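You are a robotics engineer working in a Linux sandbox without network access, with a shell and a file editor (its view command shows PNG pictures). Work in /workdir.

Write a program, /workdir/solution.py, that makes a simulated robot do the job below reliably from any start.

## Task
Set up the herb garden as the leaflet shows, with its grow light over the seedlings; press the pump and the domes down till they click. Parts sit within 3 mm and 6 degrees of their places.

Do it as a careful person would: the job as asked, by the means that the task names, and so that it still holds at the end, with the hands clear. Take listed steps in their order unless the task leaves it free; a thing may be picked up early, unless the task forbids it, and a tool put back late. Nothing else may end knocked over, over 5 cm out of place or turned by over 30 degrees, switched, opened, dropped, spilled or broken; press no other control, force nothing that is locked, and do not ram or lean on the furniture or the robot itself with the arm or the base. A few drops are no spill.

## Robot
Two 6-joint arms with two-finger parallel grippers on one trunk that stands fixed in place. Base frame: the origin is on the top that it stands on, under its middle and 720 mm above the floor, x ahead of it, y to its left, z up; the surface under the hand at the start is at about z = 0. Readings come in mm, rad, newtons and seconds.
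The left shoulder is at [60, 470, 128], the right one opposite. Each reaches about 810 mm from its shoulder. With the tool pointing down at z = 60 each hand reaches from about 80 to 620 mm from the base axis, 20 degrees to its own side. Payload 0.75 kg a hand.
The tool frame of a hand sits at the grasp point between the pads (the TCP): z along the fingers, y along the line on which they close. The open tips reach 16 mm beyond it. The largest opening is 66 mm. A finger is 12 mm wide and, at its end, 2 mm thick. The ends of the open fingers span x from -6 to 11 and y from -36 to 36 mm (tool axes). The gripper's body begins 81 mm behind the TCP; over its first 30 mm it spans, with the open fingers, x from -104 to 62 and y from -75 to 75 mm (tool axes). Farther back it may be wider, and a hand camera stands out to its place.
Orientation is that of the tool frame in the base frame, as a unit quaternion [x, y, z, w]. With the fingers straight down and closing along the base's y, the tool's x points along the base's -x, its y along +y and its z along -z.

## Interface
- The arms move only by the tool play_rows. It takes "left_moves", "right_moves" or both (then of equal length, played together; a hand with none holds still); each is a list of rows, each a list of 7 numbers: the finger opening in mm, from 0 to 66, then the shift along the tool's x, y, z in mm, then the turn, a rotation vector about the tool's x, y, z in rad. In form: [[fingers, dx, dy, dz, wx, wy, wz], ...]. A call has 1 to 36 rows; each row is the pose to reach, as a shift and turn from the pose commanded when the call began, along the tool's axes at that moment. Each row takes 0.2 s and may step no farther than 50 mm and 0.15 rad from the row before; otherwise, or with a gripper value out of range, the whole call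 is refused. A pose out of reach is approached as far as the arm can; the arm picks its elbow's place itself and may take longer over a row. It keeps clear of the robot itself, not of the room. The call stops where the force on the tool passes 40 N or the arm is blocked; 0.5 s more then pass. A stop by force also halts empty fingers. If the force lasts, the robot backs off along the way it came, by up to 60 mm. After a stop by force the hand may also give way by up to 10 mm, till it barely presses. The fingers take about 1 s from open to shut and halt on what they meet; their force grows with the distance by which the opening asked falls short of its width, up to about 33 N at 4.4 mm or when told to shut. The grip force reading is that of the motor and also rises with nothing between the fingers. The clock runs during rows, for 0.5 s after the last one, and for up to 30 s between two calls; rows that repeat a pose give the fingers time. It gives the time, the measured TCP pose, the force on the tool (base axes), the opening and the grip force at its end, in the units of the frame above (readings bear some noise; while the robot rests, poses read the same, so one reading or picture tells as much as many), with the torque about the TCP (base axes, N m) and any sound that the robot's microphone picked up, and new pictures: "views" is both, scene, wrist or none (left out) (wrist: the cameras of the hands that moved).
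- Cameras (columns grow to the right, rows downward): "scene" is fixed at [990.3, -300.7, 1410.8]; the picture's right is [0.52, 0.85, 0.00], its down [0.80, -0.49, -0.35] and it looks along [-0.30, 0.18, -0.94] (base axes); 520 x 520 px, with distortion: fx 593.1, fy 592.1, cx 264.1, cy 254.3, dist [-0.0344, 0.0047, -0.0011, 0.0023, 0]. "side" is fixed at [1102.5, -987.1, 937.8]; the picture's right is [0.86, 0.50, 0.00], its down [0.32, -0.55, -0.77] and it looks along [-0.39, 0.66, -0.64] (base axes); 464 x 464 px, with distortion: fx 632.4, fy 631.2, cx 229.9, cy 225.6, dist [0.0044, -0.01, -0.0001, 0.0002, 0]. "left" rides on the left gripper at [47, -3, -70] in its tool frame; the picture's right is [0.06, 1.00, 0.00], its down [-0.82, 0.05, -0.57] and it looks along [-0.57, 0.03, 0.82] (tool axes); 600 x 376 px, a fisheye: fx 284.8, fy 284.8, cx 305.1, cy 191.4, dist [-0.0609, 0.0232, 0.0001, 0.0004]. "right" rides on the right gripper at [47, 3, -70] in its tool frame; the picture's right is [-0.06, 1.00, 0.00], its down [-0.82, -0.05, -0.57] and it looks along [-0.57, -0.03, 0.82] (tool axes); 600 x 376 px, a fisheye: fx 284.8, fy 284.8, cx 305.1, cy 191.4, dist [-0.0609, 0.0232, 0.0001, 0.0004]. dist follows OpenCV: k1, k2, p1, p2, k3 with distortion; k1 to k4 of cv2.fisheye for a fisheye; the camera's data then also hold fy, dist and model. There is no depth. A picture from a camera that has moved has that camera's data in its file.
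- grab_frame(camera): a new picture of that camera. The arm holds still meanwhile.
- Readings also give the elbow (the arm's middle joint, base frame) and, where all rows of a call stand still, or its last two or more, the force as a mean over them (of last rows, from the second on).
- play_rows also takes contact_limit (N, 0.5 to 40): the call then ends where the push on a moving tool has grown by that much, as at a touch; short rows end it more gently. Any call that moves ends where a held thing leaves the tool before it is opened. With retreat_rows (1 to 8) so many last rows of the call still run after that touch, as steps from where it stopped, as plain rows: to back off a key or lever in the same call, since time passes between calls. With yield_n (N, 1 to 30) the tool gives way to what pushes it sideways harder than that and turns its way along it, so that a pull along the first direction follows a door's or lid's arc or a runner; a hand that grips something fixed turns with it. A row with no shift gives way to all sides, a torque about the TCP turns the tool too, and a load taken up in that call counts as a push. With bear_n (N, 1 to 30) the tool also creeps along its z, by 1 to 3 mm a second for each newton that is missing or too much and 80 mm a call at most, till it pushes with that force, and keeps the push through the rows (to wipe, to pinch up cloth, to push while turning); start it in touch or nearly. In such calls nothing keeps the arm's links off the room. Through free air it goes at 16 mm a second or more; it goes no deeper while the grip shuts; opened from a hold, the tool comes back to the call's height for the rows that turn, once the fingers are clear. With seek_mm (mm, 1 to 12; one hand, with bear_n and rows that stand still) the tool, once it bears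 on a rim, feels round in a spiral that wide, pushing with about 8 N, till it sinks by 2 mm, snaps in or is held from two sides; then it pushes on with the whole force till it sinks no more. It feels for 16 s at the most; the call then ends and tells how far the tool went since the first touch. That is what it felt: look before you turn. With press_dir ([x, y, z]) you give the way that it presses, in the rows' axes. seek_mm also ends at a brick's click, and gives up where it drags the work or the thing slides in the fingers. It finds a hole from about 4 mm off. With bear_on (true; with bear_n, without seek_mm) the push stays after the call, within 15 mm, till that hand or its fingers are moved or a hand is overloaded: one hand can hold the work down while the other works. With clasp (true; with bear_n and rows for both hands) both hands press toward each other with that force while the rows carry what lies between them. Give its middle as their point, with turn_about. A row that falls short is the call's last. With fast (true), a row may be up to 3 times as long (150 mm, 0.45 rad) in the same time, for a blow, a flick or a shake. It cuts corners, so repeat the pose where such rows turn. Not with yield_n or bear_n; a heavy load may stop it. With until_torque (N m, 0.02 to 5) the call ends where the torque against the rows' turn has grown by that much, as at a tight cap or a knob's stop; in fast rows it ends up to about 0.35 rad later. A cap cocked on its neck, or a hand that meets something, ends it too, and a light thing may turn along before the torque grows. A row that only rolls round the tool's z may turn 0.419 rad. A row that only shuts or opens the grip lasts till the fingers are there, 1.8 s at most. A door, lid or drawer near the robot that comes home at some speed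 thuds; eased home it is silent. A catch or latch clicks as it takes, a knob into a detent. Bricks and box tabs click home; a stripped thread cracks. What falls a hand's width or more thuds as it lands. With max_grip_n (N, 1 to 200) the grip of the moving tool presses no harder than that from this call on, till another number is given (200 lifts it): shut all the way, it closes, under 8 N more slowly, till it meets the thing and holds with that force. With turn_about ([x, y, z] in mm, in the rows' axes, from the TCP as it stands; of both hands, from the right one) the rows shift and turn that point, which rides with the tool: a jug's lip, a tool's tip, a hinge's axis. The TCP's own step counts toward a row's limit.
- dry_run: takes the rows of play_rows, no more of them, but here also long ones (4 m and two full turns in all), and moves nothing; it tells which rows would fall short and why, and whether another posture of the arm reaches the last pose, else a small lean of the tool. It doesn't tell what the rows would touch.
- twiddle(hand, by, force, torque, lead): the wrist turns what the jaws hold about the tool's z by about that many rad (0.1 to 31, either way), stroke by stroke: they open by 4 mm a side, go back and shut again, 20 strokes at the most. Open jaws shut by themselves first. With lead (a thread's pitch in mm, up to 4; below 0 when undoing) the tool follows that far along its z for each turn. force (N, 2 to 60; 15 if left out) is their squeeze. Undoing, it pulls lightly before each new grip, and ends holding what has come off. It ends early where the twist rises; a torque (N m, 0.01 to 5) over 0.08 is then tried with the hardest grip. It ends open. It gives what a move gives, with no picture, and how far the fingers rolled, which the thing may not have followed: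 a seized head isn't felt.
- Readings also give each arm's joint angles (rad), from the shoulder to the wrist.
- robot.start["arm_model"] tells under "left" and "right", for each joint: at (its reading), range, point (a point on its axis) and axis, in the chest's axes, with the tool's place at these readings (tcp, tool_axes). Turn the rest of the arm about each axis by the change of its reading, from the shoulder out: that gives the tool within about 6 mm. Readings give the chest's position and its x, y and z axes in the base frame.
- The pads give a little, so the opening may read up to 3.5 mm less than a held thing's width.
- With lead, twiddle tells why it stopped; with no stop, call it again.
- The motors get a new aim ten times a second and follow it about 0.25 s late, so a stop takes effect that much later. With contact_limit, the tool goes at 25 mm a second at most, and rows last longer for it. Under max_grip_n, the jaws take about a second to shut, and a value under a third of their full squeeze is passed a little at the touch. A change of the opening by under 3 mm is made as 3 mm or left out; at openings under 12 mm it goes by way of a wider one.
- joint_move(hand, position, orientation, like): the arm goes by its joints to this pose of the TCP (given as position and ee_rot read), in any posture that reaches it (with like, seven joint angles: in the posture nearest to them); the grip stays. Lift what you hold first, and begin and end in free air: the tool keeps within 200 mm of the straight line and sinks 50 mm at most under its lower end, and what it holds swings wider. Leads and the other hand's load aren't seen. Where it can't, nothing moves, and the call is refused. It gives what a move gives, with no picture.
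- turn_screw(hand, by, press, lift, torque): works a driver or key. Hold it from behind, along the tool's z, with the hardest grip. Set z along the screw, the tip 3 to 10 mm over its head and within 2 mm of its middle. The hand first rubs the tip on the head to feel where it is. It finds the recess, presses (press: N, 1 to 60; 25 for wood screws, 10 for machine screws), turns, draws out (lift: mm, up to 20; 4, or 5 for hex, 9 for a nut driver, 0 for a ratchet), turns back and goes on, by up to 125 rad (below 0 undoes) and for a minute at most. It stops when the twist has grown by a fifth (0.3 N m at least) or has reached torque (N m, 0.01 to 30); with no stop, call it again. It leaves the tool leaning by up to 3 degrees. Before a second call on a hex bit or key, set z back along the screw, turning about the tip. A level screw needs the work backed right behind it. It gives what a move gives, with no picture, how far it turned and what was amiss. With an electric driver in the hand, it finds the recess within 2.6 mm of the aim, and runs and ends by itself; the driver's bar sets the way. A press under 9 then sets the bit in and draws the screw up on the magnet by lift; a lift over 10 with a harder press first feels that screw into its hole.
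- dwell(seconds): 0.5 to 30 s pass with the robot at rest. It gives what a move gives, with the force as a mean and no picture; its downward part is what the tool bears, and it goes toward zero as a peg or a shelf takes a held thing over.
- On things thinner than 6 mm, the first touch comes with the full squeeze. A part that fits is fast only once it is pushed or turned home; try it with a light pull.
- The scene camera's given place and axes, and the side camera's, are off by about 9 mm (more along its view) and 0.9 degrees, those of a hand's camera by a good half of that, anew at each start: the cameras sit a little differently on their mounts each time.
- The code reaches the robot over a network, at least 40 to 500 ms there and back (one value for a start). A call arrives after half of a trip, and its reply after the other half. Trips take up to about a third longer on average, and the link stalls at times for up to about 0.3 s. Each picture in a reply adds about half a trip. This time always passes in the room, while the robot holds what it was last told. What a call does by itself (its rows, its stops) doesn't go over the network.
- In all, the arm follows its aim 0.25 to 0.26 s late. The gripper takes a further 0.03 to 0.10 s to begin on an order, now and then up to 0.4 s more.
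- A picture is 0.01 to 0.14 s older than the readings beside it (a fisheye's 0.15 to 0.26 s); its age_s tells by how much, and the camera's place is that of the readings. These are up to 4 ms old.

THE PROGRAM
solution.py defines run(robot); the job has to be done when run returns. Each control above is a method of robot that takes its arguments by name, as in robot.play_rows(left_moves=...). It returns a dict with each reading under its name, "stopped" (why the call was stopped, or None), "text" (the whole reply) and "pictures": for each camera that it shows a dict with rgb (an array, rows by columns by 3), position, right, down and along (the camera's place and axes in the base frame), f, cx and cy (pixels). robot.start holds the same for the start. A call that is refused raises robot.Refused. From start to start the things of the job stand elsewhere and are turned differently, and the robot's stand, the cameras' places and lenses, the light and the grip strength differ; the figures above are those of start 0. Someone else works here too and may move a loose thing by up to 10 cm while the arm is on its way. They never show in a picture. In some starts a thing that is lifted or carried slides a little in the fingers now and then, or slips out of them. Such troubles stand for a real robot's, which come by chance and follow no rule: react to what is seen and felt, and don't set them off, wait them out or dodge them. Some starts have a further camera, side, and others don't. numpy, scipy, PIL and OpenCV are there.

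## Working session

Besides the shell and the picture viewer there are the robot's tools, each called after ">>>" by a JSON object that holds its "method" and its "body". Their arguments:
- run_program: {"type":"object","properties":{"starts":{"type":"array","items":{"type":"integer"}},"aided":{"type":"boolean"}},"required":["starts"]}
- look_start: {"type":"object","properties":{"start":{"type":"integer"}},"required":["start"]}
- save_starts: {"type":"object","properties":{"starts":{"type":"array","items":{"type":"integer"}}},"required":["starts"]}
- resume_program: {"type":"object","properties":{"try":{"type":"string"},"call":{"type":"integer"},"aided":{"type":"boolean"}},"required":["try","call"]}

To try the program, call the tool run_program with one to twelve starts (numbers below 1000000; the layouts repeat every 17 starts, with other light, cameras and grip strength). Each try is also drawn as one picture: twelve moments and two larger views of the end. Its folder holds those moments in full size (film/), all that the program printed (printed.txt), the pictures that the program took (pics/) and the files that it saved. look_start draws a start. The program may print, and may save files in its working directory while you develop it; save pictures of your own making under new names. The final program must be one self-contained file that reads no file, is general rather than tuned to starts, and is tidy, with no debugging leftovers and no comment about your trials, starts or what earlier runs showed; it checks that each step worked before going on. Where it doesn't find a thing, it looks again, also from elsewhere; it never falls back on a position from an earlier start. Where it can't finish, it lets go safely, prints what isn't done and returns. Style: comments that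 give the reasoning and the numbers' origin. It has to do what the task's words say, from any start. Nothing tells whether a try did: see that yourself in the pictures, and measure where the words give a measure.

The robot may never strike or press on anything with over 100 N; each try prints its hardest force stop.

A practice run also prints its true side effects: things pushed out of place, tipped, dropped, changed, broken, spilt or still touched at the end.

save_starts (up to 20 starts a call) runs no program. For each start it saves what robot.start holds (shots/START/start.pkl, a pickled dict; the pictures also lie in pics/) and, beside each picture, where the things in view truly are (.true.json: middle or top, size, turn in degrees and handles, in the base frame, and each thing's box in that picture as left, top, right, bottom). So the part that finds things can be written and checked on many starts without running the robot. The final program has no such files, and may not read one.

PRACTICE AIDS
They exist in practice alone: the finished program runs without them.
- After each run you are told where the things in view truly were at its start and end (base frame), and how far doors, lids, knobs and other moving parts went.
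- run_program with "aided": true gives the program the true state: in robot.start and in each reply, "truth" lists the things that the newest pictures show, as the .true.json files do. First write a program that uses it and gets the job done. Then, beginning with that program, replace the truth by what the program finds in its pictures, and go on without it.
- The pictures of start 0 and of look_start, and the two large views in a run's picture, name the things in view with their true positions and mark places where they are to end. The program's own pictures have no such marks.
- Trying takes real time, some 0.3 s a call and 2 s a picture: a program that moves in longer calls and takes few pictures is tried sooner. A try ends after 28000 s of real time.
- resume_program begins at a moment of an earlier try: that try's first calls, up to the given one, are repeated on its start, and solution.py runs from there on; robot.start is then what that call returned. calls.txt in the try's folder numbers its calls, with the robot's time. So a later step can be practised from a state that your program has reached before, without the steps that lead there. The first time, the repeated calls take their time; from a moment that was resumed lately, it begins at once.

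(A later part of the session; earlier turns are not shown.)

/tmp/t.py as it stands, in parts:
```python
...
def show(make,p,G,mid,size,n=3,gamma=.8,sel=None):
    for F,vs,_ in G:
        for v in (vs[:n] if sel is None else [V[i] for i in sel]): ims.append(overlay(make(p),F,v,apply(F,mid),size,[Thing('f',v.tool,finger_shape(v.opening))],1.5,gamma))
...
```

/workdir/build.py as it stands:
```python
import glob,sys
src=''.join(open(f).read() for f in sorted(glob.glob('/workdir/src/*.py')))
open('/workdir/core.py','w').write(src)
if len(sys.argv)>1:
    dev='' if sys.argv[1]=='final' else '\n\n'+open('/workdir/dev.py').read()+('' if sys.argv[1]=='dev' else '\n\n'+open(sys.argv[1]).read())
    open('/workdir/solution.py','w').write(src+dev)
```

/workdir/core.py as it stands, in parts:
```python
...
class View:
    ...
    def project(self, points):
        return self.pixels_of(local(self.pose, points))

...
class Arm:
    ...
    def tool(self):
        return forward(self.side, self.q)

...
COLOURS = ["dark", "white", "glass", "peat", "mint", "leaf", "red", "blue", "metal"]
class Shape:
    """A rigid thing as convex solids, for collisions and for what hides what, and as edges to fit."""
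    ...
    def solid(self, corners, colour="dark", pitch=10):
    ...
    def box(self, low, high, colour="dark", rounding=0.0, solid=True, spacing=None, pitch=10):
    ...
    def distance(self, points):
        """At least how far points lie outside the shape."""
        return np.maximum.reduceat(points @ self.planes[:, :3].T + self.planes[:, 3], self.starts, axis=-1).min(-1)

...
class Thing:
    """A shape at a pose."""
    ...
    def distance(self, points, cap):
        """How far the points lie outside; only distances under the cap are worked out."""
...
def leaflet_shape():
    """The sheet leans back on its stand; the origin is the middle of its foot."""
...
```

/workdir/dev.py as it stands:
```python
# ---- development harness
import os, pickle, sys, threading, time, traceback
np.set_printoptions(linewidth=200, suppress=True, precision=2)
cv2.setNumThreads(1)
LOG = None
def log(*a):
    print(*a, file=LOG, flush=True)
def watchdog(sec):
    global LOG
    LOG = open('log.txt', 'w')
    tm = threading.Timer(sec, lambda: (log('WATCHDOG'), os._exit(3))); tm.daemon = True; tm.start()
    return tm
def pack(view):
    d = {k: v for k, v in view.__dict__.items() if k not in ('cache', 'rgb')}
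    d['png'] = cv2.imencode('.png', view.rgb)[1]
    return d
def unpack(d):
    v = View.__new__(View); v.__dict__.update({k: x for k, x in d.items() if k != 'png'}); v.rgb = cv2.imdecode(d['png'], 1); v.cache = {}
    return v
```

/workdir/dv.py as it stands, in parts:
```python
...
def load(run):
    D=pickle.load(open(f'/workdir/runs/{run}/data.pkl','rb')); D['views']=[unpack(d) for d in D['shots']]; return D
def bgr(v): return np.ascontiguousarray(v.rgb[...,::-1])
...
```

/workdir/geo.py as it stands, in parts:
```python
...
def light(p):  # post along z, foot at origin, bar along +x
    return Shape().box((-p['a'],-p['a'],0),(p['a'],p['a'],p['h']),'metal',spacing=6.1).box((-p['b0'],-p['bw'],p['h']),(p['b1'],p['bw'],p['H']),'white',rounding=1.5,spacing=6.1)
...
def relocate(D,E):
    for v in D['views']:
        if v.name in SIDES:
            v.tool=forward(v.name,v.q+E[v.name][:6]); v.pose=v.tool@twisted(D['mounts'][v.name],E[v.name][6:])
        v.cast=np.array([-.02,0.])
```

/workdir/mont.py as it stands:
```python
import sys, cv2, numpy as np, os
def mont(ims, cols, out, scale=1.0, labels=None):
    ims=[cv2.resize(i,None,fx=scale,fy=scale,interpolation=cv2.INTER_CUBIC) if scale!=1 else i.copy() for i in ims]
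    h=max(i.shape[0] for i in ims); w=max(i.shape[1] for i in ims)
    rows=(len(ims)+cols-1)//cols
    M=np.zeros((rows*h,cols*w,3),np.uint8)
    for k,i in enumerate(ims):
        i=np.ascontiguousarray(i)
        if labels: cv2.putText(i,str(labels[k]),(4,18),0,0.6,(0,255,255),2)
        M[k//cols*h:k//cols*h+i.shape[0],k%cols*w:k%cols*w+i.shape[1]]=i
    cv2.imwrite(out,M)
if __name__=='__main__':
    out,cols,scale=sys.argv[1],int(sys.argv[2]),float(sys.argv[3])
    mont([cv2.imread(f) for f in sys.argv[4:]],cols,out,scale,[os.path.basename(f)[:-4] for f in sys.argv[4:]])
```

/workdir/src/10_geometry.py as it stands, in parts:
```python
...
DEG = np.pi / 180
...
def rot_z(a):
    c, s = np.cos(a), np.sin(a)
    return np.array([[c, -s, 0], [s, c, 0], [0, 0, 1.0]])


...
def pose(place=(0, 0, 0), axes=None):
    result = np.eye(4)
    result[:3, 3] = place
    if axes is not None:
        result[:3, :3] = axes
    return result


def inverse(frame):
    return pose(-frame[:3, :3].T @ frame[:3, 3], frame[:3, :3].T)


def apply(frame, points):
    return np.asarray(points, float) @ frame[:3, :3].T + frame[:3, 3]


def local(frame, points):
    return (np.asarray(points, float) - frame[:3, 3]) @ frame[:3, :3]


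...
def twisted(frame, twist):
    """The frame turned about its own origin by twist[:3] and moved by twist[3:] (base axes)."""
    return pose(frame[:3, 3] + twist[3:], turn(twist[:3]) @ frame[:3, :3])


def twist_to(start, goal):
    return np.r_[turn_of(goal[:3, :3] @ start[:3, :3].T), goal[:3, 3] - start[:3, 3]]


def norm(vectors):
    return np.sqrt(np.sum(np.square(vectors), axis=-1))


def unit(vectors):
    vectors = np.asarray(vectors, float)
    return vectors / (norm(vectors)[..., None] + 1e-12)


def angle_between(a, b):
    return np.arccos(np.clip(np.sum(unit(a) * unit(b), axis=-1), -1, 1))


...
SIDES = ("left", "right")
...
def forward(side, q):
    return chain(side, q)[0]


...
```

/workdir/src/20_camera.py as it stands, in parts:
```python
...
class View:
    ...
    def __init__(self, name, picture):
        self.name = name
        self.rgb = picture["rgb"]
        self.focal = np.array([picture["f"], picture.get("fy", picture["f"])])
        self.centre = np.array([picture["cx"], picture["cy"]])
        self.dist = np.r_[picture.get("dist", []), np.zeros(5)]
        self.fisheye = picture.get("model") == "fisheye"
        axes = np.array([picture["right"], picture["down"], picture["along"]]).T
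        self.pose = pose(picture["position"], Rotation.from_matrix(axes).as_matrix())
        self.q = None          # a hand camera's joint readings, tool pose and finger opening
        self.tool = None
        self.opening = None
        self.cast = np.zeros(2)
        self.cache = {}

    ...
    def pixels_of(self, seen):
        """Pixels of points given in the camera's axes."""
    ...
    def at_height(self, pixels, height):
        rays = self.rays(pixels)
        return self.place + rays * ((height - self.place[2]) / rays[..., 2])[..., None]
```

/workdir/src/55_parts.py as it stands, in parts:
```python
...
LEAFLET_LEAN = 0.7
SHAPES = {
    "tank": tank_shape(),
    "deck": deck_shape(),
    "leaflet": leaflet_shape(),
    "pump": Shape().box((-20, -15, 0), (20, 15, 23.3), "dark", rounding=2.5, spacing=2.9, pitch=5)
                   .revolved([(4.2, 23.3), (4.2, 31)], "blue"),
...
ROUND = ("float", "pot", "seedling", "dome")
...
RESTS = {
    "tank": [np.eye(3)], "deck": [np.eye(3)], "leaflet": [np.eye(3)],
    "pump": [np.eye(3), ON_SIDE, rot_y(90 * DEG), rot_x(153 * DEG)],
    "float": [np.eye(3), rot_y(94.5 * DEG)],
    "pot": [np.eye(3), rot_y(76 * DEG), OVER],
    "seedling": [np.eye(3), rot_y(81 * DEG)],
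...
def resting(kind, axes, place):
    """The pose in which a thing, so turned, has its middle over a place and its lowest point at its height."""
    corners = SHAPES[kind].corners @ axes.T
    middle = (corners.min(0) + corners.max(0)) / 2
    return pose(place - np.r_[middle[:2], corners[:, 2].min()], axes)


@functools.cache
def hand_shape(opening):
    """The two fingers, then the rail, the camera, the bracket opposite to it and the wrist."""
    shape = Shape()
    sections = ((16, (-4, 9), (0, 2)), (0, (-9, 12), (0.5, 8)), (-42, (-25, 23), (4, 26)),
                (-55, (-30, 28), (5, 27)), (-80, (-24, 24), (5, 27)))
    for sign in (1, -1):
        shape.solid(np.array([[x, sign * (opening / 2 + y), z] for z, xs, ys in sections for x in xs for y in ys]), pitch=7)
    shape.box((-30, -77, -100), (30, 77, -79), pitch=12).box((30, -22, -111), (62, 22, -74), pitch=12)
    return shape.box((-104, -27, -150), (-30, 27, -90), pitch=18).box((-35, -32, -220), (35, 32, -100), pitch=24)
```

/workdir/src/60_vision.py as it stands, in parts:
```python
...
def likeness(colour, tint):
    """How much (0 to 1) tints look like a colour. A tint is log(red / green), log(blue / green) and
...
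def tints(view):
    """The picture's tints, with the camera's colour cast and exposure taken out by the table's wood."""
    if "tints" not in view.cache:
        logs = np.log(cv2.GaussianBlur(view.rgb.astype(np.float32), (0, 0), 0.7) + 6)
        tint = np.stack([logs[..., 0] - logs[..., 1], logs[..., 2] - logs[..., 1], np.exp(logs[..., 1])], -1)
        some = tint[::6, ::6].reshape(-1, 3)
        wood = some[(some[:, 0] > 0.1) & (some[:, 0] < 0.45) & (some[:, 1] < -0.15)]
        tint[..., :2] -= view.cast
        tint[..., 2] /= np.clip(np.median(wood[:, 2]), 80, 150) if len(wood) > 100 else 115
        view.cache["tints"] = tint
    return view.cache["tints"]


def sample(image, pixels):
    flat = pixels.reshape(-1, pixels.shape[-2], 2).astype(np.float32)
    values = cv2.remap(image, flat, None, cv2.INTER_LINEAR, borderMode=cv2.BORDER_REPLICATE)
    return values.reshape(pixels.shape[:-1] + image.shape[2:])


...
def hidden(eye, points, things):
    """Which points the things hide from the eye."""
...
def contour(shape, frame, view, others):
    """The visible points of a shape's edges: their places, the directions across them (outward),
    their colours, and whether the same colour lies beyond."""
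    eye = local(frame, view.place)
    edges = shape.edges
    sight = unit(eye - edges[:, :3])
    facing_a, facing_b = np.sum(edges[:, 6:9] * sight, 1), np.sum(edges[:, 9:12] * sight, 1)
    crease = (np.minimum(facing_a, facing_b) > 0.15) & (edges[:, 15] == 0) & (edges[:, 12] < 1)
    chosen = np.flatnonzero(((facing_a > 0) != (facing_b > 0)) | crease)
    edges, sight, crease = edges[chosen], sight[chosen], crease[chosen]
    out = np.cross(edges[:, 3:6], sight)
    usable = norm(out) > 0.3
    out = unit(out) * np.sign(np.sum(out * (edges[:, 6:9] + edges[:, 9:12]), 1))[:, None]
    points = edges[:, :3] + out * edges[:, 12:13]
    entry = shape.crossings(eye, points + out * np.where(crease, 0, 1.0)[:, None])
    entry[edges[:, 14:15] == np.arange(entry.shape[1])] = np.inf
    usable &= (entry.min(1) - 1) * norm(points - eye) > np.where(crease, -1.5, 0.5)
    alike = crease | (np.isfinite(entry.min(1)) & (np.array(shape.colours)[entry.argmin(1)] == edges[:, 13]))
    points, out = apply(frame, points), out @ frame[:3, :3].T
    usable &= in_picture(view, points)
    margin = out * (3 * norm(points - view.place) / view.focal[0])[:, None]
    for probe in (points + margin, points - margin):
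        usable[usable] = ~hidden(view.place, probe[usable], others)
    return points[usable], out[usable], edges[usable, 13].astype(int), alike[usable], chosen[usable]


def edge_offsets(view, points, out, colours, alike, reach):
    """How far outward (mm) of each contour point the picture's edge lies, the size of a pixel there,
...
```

```bash
cd /workdir; python3 - <<'E'
import re
s=open('src/55_parts.py').read()
i=s.index('@functools.cache')
s=s[:i]+'''@functools.cache
def hand_shape(opening, whole=True):
    """The two fingers; if whole, also the rail, the camera, the bracket opposite to it and the wrist."""
    shape = Shape()
    sections = ((16, (-4, 9), (0, 2)), (0, (-9, 12), (0.5, 8)), (-42, (-25, 23), (4, 26)),
                (-55, (-30, 28), (5, 27)), (-80, (-24, 24), (5, 27)))
    for sign in (1, -1):
        shape.solid(np.array([[x, sign * (opening / 2 + y), z] for z, xs, ys in sections for x in xs for y in ys]), pitch=7)
    if whole:
        shape.box((-30, -77, -100), (30, 77, -79), pitch=12).box((30, -22, -111), (62, 22, -70), pitch=12)
        shape.box((-104, -27, -150), (-30, 27, -90), pitch=18).box((-35, -32, -220), (35, 32, -100), pitch=24)
    return shape
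'''
open('src/55_parts.py','w').write(s)
s=open('src/20_camera.py').read()
s=s.replace('''        self.q = None          # a hand camera's joint readings, tool pose and finger opening
        self.tool = None
        self.opening = None
        self.cast = np.zeros(2)
''','''        self.q = None          # the arm's joint readings
        self.cover = []        # the hands and what they held, which hide things in this picture
        self.cast = np.zeros(2)
''')
open('src/20_camera.py','w').write(s)
s=open('src/60_vision.py').read()
s=s.replace("alike[usable], chosen[usable]","alike[usable]")
s=s.replace('''    """The picture's tints, with the camera's colour cast and exposure taken out by the table's wood."""''','''    """The picture's tints, less the camera's colour cast; the wood in view sets the exposure."""''')
s=s.replace('''def sample(image''','''def colour_cast(views):
    """The tint of the white things on the table: the tank, the leaflet and the light."""
    white = []
    for view in views:
        pixels = np.mgrid[4:view.rgb.shape[1]:4, 4:view.rgb.shape[0]:4].reshape(2, -1).T
        on_table = (view.rays(pixels)[:, 2] < -0.5) & (view.at_height(pixels, 0)[:, 0] < 680)
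        colours = view.rgb[pixels[on_table, 1], pixels[on_table, 0]] + 6.0
        colours = colours[(colours[:, 1] > 140) & (colours.max(1) < 255)]
        white.append(np.log(colours[:, [0, 2]] / colours[:, 1:2]))
    white, cast = np.vstack(white), np.zeros(2)
    for within in (0.2, 0.15, 0.1, 0.07):
        near = norm(white - cast) < within
        cast = np.median(white[near], 0) if near.sum() > 50 else cast
    return cast


def free_pixels(view):
    """Where the picture shows neither a hand nor the black beyond the fisheye's circle."""
    if "free" not in view.cache:
        pixels = np.mgrid[2:view.rgb.shape[0]:4, 2:view.rgb.shape[1]:4][::-1].transpose(1, 2, 0)
        rays = view.rays(pixels.reshape(-1, 2))
        free = (rays @ view.pose[:3, 2] > 0.57) & ~hidden(view.place, view.place + 600 * rays, view.cover)
        free = cv2.erode(free.reshape(pixels.shape[:2]).astype(np.uint8), np.ones((5, 5), np.uint8))
        view.cache["free"] = cv2.resize(free, view.rgb.shape[1::-1], interpolation=cv2.INTER_NEAREST)
    return view.cache["free"]


def sample(image''')
s+='''

class Body:
    """Things that move as one in a fit. The spread says how far they may turn about the pivot's
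    axes (degrees) and shift along them (mm); the fit leaves its verdict in support and count."""

    def __init__(self, things, pivot, spread):
        self.things, self.pivot = things, pivot
        self.spread = np.array(spread) * ([DEG] * 3 + [1] * 3)
        self.support = 0.0      # the share of the outline that the pictures bear out
        self.count = 0          # how many points of the outline they show
        self.by_view = []


def moved_about(pivot, twist):
    return pivot @ twisted(np.eye(4), twist) @ inverse(pivot)


def fit(bodies, views, scenery, reaches=(5, 3.5, 2.5, 1.5, 1.2), slack=None):
    """Move the bodies until their edges lie on those in the pictures. Each camera may give way by
    its slack (mm), so that things seen in one picture keep their places relative to each other."""
    slack = np.full(len(views), 0.7) if slack is None else slack
    pivots = [body.pivot for body in bodies] + [view.pose for view in views]
    starts = [[thing.pose for thing in body.things] for body in bodies]
    spread = np.concatenate([body.spread for body in bodies] + [s * np.array([0.003] * 3 + [1] * 3) for s in slack])
    state = np.zeros(len(spread))
    for reach in reaches:
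        slopes, found = [np.zeros((0, len(state)))], [np.zeros((0, 6))]
        for (k, body), (i, view) in itertools.product(enumerate(bodies), enumerate(views)):
            for thing in body.things:
                others = [other for other in scenery + view.cover if other is not thing]
                points, out, colours, alike = contour(thing.shape, thing.pose, view, others)
                if len(points) < 3:
                    continue
                slope = np.zeros((len(points), len(state)))
                for column, sign in ((k, 1), (len(bodies) + i, -1)):
                    across = sign * out @ pivots[column][:3, :3]
                    slope[:, 6 * column:6 * column + 6] = np.c_[np.cross(local(pivots[column], points), across), across]
                slopes.append(slope)
                found.append(np.c_[(*edge_offsets(view, points, out, colours, alike, reach), alike, np.tile([k, i], (len(points), 1)))])
        slopes, (offset, pixel, clear, alike, body_of, view_of) = np.vstack(slopes), np.vstack(found).T
        change = np.zeros(len(state))
        for width in (0.8, 0.5, 0.35):
            # Neighbouring edge points share their errors, so each counts as a third.
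            weight = clear / 3 / (pixel ** 2 + 0.1) / (1 + ((offset - slopes @ change) / np.maximum(width * reach, 0.6 * pixel)) ** 2)
            change = np.linalg.solve(slopes.T @ (slopes * weight[:, None]) + np.diag(spread ** -2.0),
                                     slopes.T @ (weight * offset) - state / spread ** 2)
        state += change
        for k, body in enumerate(bodies):
            for thing, start in zip(body.things, starts[k]):
                thing.pose = moved_about(pivots[k], state[6 * k:6 * k + 6]) @ start
        for i, view in enumerate(views, len(bodies)):
            view.pose = pivots[i] @ twisted(np.eye(4), state[6 * i:6 * i + 6])
    for view, pivot in zip(views, pivots[len(bodies):]):
        view.pose = pivot
    good = np.minimum(clear / 0.25, 1) * np.exp(-0.5 * ((offset - slopes @ change) / np.hypot(0.8, pixel)) ** 2)
    for k, body in enumerate(bodies):
        outline = [good[(body_of == k) & (view_of == i) & (alike == 0)] for i in range(len(views))]
        body.by_view = [(part.sum() / (len(part) + 3), len(part)) for part in outline]
        body.count = sum(map(len, outline))
        body.support = sum(map(np.sum, outline)) / (body.count + 5)
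'''
open('src/60_vision.py','w').write(s)
open('src/65_search.py','w').write('''

# ------------------------------------------------------------------ search
# A point inside a thing shows the thing's colour in every picture, while other points do so only
# in some. So the mean likeness over all pictures fills a volume in which the shapes can be sought.

VOXEL = np.array([5.0, 5.0, 7.0])


@functools.cache
def template(kind, rest):
    """Points in and round a resting thing, with the colour to test and the weight of each."""
    shape, frame = SHAPES[kind], resting(kind, RESTS[kind][rest], np.zeros(3))
    corners = apply(frame, shape.corners)
    low, high = corners.min(0) - [16, 16, -1.5], np.minimum(corners.max(0) + [16, 16, 0], [999, 999, 95])
    points = np.random.default_rng(0).uniform(low, high, (30000, 3))
    own = local(frame, points)
    depths = np.maximum.reduceat(own @ shape.planes[:, :3].T + shape.planes[:, 3], shape.starts, axis=1)
    colours = np.array(shape.colours)[depths.argmin(1)]
    colours[colours == COLOURS.index("metal")] = COLOURS.index("white")      # from above it mirrors the ceiling
    hull = ConvexHull(shape.corners).equations
    inside = depths.min(1) < 0
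    outside = (depths.min(1) > 5) & (depths.min(1) < 16) & (((own @ hull[:, :3].T + hull[:, 3]).max(1) > 5) | (kind == "light"))
    if kind == "leaflet":
        inside &= own @ unit([1, 0, LEAFLET_LEAN]) > -10
        outside &= own[:, 0] > -LEAFLET_LEAN * own[:, 2] - 10
    chosen, weights = [], []
    for colour in np.unique(colours[inside]):
        # A small piece of a rare colour tells more than its size would have it.
        piece = np.flatnonzero(inside & (colours == colour))
        chosen += list(piece[:100])
        weights += [len(piece) ** 0.3 / len(piece[:100])] * len(piece[:100])
    rim = np.flatnonzero(outside)[:130]
    return (points[np.r_[chosen, rim]], colours[np.r_[chosen, rim]],
            np.r_[np.array(weights) / np.sum(weights), np.full(len(rim), -0.8 / len(rim))])


class Volume:
    """How much each colour fills the space over a part of the table."""

    def __init__(self, views, low, high, base):
        self.views, self.base = views, base
        self.low = np.r_[low, base + VOXEL[2] / 2]
        size = np.r_[np.ceil((np.array(high) - low) / VOXEL[:2]), 14].astype(int)
        self.points = (self.low + np.indices(size).reshape(3, -1).T * VOXEL).astype(np.float32)
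        filled = np.zeros((len(COLOURS), len(self.points)), np.float32)
        count = np.full(len(self.points), 0.3, np.float32)
        for view in views:
            seen = local(view.pose, self.points)
            index = np.flatnonzero(seen[:, 2] > 0.57 * norm(seen))
            column, row = np.round(view.pixels_of(seen[index])).astype(int).T
            inside = np.flatnonzero((column >= 0) & (row >= 0) & (column < view.rgb.shape[1]) & (row < view.rgb.shape[0]))
            inside = inside[free_pixels(view)[row[inside], column[inside]] > 0]
            index, tint = index[inside], tints(view)[row[inside], column[inside]]
            weight = np.minimum(300 / norm(seen[index]), 1.3) ** 2
            count[index] += weight
            for k, colour in enumerate(COLOURS[:-1]):
                filled[k, index] += weight * likeness(colour, tint)
        self.filled = (filled / count).reshape(-1, *size)

    def take_out(self, thing):
        """What a known thing explains can't be another."""
        own = local(thing.pose, self.points)
        corners = thing.shape.corners
        taken = ((own > corners.min(0) - 5) & (own < corners.max(0) + 5)).all(1)
        if thing.kind != "tank":
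            taken[taken] = thing.shape.distance(own[taken]) < 5
        self.filled.reshape(len(COLOURS), -1)[np.unique(thing.shape.colours)[:, None], taken] = 0

    def guesses(self, kind, rests):
        """Poses in which the shape fits best, with their scores, best first."""
        margin = int(Thing(kind, np.eye(4)).radius / VOXEL[0]) + 6
        length, width, height = self.filled.shape[1:]
        padded = {colour: np.pad(self.filled[colour].transpose(2, 0, 1), ((0, 0), (margin,) * 2, (margin,) * 2))
                  for colour in np.unique(template(kind, 0)[1])}
        found = []
        for rest in rests:
            axes = RESTS[kind][rest]
            points, colours, weights = template(kind, rest)
            turns = 1 if kind in ROUND and abs(axes[2, 2]) > 0.99 else 72 if margin > 20 else 18
            for yaw in np.arange(turns) * 2 * np.pi / turns:
                cells = np.round(points @ rot_z(yaw).T / VOXEL - [0, 0, 0.5]).astype(int) + [margin, margin, 0]
                score = np.zeros((length, width), np.float32)
                for (i, j, k), colour, weight in zip(cells, colours, weights.astype(np.float32)):
                    score += weight * padded[colour][min(k, height - 1), i:i + length, j:j + width]
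                best = np.unravel_index(score.argmax(), score.shape)
                place = np.r_[self.low[:2] + best * VOXEL[:2], self.base]
                found.append((float(score[best]), resting(kind, rot_z(yaw) @ axes, place)))
        return sorted(found, key=lambda guess: -guess[0])


def turn_between(kind, a, b):
    """The angle between two poses of a thing, as far as its symmetry lets it show."""
    if kind in ROUND:
        return angle_between(a[:3, 2], b[:3, 2])
    twins = [b, b @ pose(axes=rot_z(np.pi))] if kind == "pump" else [b]
    return min(norm(twist_to(a, twin)[:3]) for twin in twins)


def best_views(thing, views, scenery, most):
    """The views that show the most of a thing, from the closest."""
    worth = [len(contour(thing.shape, thing.pose, view, scenery + view.cover)[0]) / norm(thing.centre - view.place) for view in views]
    return [views[i] for i in np.argsort(worth)[::-1][:most] if worth[i] > 0]


def search(kind, volume, scenery, rests=None):
    """The best candidate for a thing in the volume, fitted to the pictures, or None."""
    tried, best = [], None
    guesses = volume.guesses(kind, range(len(RESTS[kind])) if rests is None else rests)
    for score, frame in guesses:
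        if score < max(0.12, 0.7 * guesses[0][0]) or len(tried) == 4:
            break
        if any(turn_between(kind, frame, other) < 0.6 and norm(frame[:3, 3] - other[:3, 3]) < 40 for other in tried):
            continue
        tried.append(frame)
        thing = Thing(kind, frame)
        views = best_views(thing, volume.views, scenery, 5)
        tilt = {"tank": 0.3, "leaflet": 0.3, "deck": 4, "light": 3}.get(kind, 12)
        body = Body([thing], pose(thing.centre), [tilt, tilt, 10, 6, 6, 4])
        fit([body], views, scenery, (9, 7, 5, 4, 3, 2, 1.5), np.full(len(views), 1.2))
        thing.merit = body.support + 0.5 * score
        thing.note = (round(score, 2), round(body.support, 2), body.count)
        if body.support > 0.3 and (best is None or thing.merit > best.merit):
            best = thing
    return best
''')
E
python3 build.py; cat > /tmp/t2.py <<'E'
import sys; sys.path.insert(0,'/workdir')
from geo import *
D=load('005_start0'); V=D['views']; relocate(D,pickle.load(open('runs/005_start0/err.pkl','rb')))
for v in V:
    if v.name in SIDES: v.cover=[Thing('hand',v.tool,hand_shape(round(v.opening),False))]
cal=[v for v in V if v.tag=='cal']
for s in SIDES:
    c=colour_cast([v for v in cal if v.name==s]); print(c)
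    for v in V:
        if v.name==s: v.cast=c
t=time.time(); vol=Volume(cal,(180,-660),(720,660),4); print('vol',time.time()-t)
sc=[]
for kind,n in (('tank',1),('leaflet',1),('deck',1),('light',1),('pot',3),('pump',1),('float',1),('dome',3),('seedling',3)):
    for k in range(n):
        th=search(kind,vol,sc)
        if th is None: print(kind,None); continue
        sc.append(th); vol.take_out(th); F=th.pose
        print(kind,th.centre,'yaw %.0f tilt %.0f'%(np.arctan2(F[1,0],F[0,0])/DEG,angle_between(F[:3,2],Z)/DEG),th.note,'%.1f'%(time.time()-t))
print(search('pot',vol,sc),search('dome',vol,sc),search('seedling',vol,sc))
E
python3 /tmp/t2.py
```

```text
[-0.05  0.  ]
[-0.06  0.  ]
vol 1.072101354598999
tank [471.73 -43.23  46.88] yaw 94 tilt 0 (0.24, np.float64(0.81), 686) 1.8
leaflet None
deck [ 393.22 -342.57   27.53] yaw 90 tilt 0 (0.5, np.float64(0.94), 767) 2.4
light [462.9  282.06  18.03] yaw 89 tilt 90 (0.68, np.float64(0.74), 407) 3.0
pot [ 500.49 -523.74   24.59] yaw -99 tilt 76 (0.73, np.float64(0.85), 432) 3.4
pot [ 639.53 -507.4    23.8 ] yaw -48 tilt 76 (0.72, np.float64(0.85), 462) 3.8
pot [ 504.65 -331.46   36.54] yaw -0 tilt 0 (0.62, np.float64(0.84), 318) 4.2
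pump [ 582.86 -407.45   23.55] yaw -2 tilt 1 (0.61, np.float64(0.93), 261) 4.7
float [ 576.44 -291.98   62.66] yaw 0 tilt 1 (0.57, np.float64(0.89), 456) 4.9
dome [472.24 382.11  39.  ] yaw 1 tilt 5 (0.56, np.float64(0.5), 371) 5.4
dome [466.83 233.33  39.08] yaw -0 tilt 2 (0.56, np.float64(0.58), 384) 5.8
dome [617.98 136.7   37.92] yaw -1 tilt 9 (0.53, np.float64(0.73), 393) 6.2
seedling [641.75 286.75  22.46] yaw 2 tilt 83 (0.64, np.float64(0.77), 329) 6.5
seedling [645.7  421.27  25.63] yaw 178 tilt 79 (0.67, np.float64(0.38), 331) 6.8
seedling [549.39 302.42  38.88] yaw -1 tilt 0 (0.6, np.float64(0.83), 284) 7.2
<core.Thing object at 0x7fcc190aee40> <core.Thing object at 0x7fcc190aeeb0> None
```

```bash
cd /workdir; cat > /tmp/t3.py <<'E'
import sys; sys.path.insert(0,'/workdir')
from geo import *
import core
D=load('005_start0'); V=D['views']; relocate(D,pickle.load(open('runs/005_start0/err.pkl','rb')))
for v in V:
    v.cover=[Thing('hand',v.tool,hand_shape(round(v.opening),False))] if v.name in SIDES else []
    v.cast=np.array([-.05,0])
vs=[v for v in V if v.tag in('cal','leaflet','fixed')]
for lean in(.5,.55,.6,.65,.7,.73):
    core.LEAFLET_LEAN=lean; th=Thing('leaflet',pose([157+96+6,-96,3],rot_z(1*DEG)),core.leaflet_shape())
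    b=Body([th],pose(th.pose[:3,3]),[.1,.1,5,10,10,1]); fit([b],vs,[],(15,10,7,5,3,2,1.5),np.array([10 if v.tag=='fixed' else 1 for v in vs])); print(lean,th.pose[:3,3],b.support,b.count)
core.LEAFLET_LEAN=.7
ims=[]
for v in best_views(th,[v for v in vs if v.tag!='fixed'],[],4)+[v for v in vs if v.tag=='fixed']:
    im=bgr(v); P=contour(th.shape,th.pose,v,v.cover)[0]
    for p in v.project(P): cv2.circle(im,tuple(p.astype(int)),1,(0,0,255),-1)
    ims.append(im)
mont(ims,3,'view/a.png',0.9)
E
python3 /tmp/t3.py
```

```text
Traceback (most recent call last):
  File "/tmp/t3.py", line 11, in <module>
    b=Body([th],pose(th.pose[:3,3]),[.1,.1,5,10,10,1]); fit([b],vs,[],(15,10,7,5,3,2,1.5),np.array([10 if v.tag=='fixed' else 1 for v in vs])); print(lean,th.pose[:3,3],b.support,b.count)
                                                        ~~~^^^^^^^^^^^^^^^^^^^^^^^^^^^^^^^^^^^^^^^^^^^^^^^^^^^^^^^^^^^^^^^^^^^^^^^^^^^^^^^^^^^
  File "/workdir/geo.py", line 57, in fit
    names=list(free); p=dict(p); allv=[v for g in groups for v in g[1]]; nv=len(allv); VT=np.zeros((nv,3)); p0=dict(p)
                        ~~~~^^^
TypeError: cannot convert dictionary update sequence element #0 to a sequence
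```

View /workdir/view/a.png

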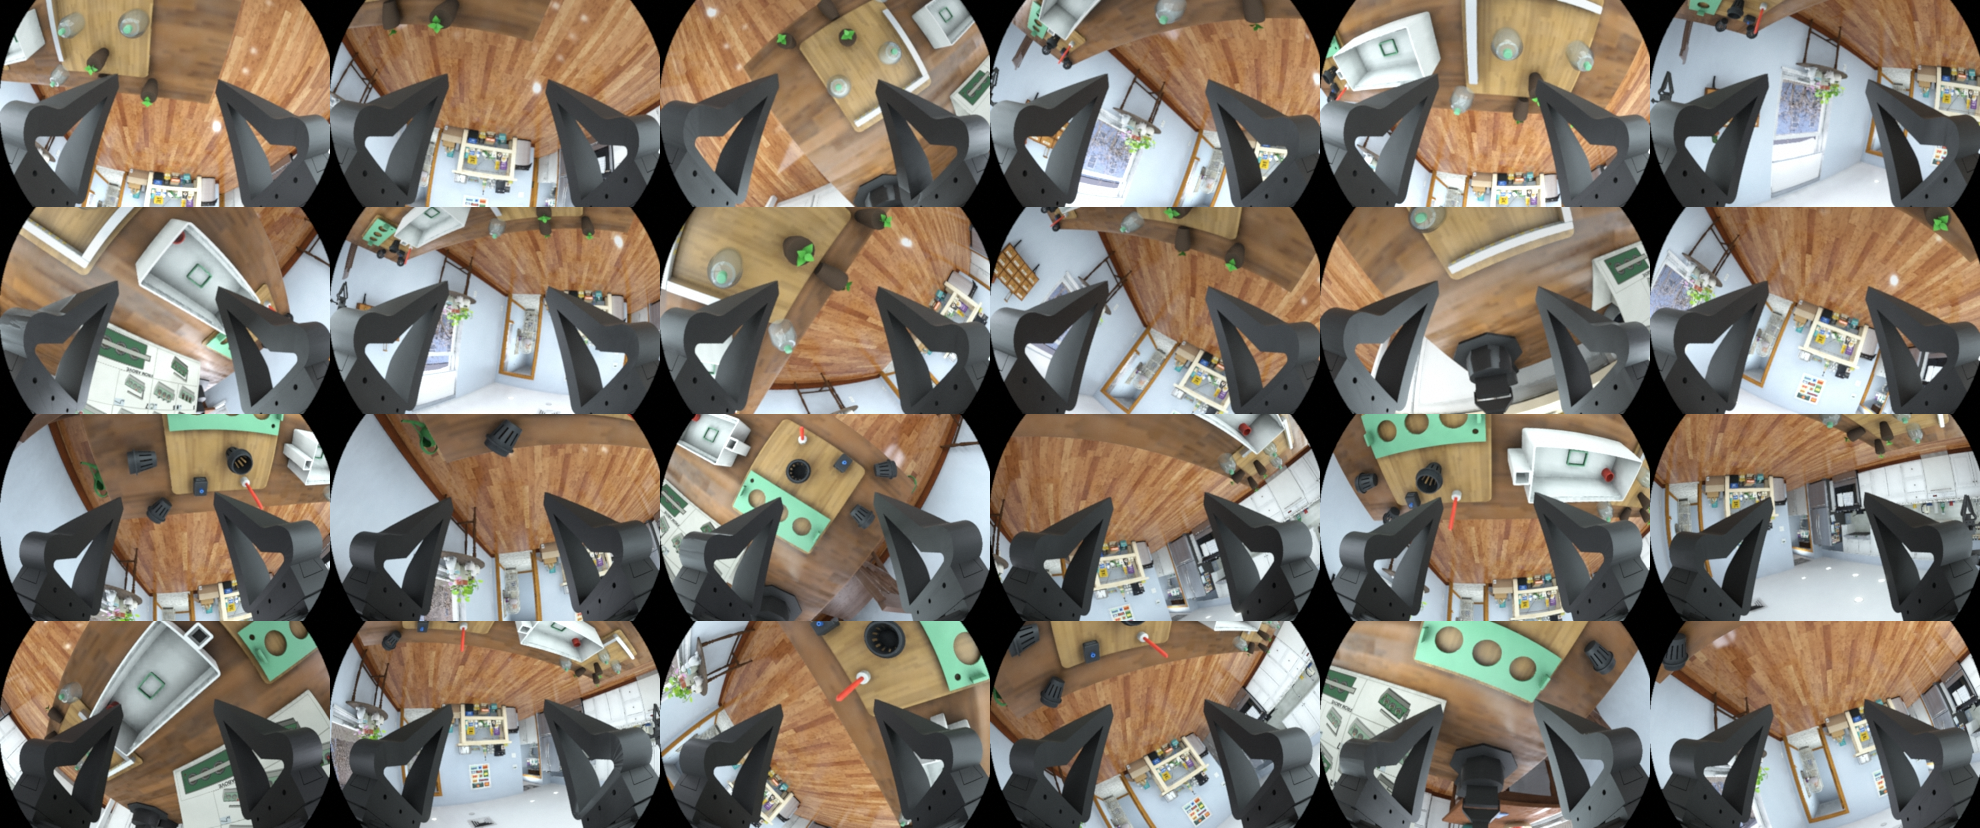

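```bash
cd /workdir; cat >> dv.py <<'E'
def relocate(D,E):
    for v in D['views']:
        v.cover=[]; v.cast=np.array([-.05,0])
        if v.name in SIDES:
            v.tool=forward(v.name,v.q+E[v.name][:6]); v.pose=v.tool@twisted(D['mounts'][v.name],E[v.name][6:])
            v.cover=[Thing('hand',v.tool,hand_shape(round(v.opening),False))]
E
sed -i 's/from geo import/from dv import/' /tmp/t2.py /tmp/t3.py; sed -i "s#mont(ims,3,'view/a.png',0.9)#mont(ims,3,'view/a.png',0.7)#" /tmp/t3.py; python3 /tmp/t3.py && echo ok
```

```text
0.5 [260.39 -96.35   4.02] 0.7626038241295194 610
0.55 [260.49 -95.48   4.43] 0.879046027941009 615
0.6 [260.87 -92.16   5.17] 0.8277091161404845 615
0.65 [260.61 -88.46   4.63] 0.7595526805623878 622
0.7 [260.61 -89.48   4.59] 0.7052244953475646 627
0.73 [260.56 -88.25   4.5 ] 0.683210489732523 630
ok
```

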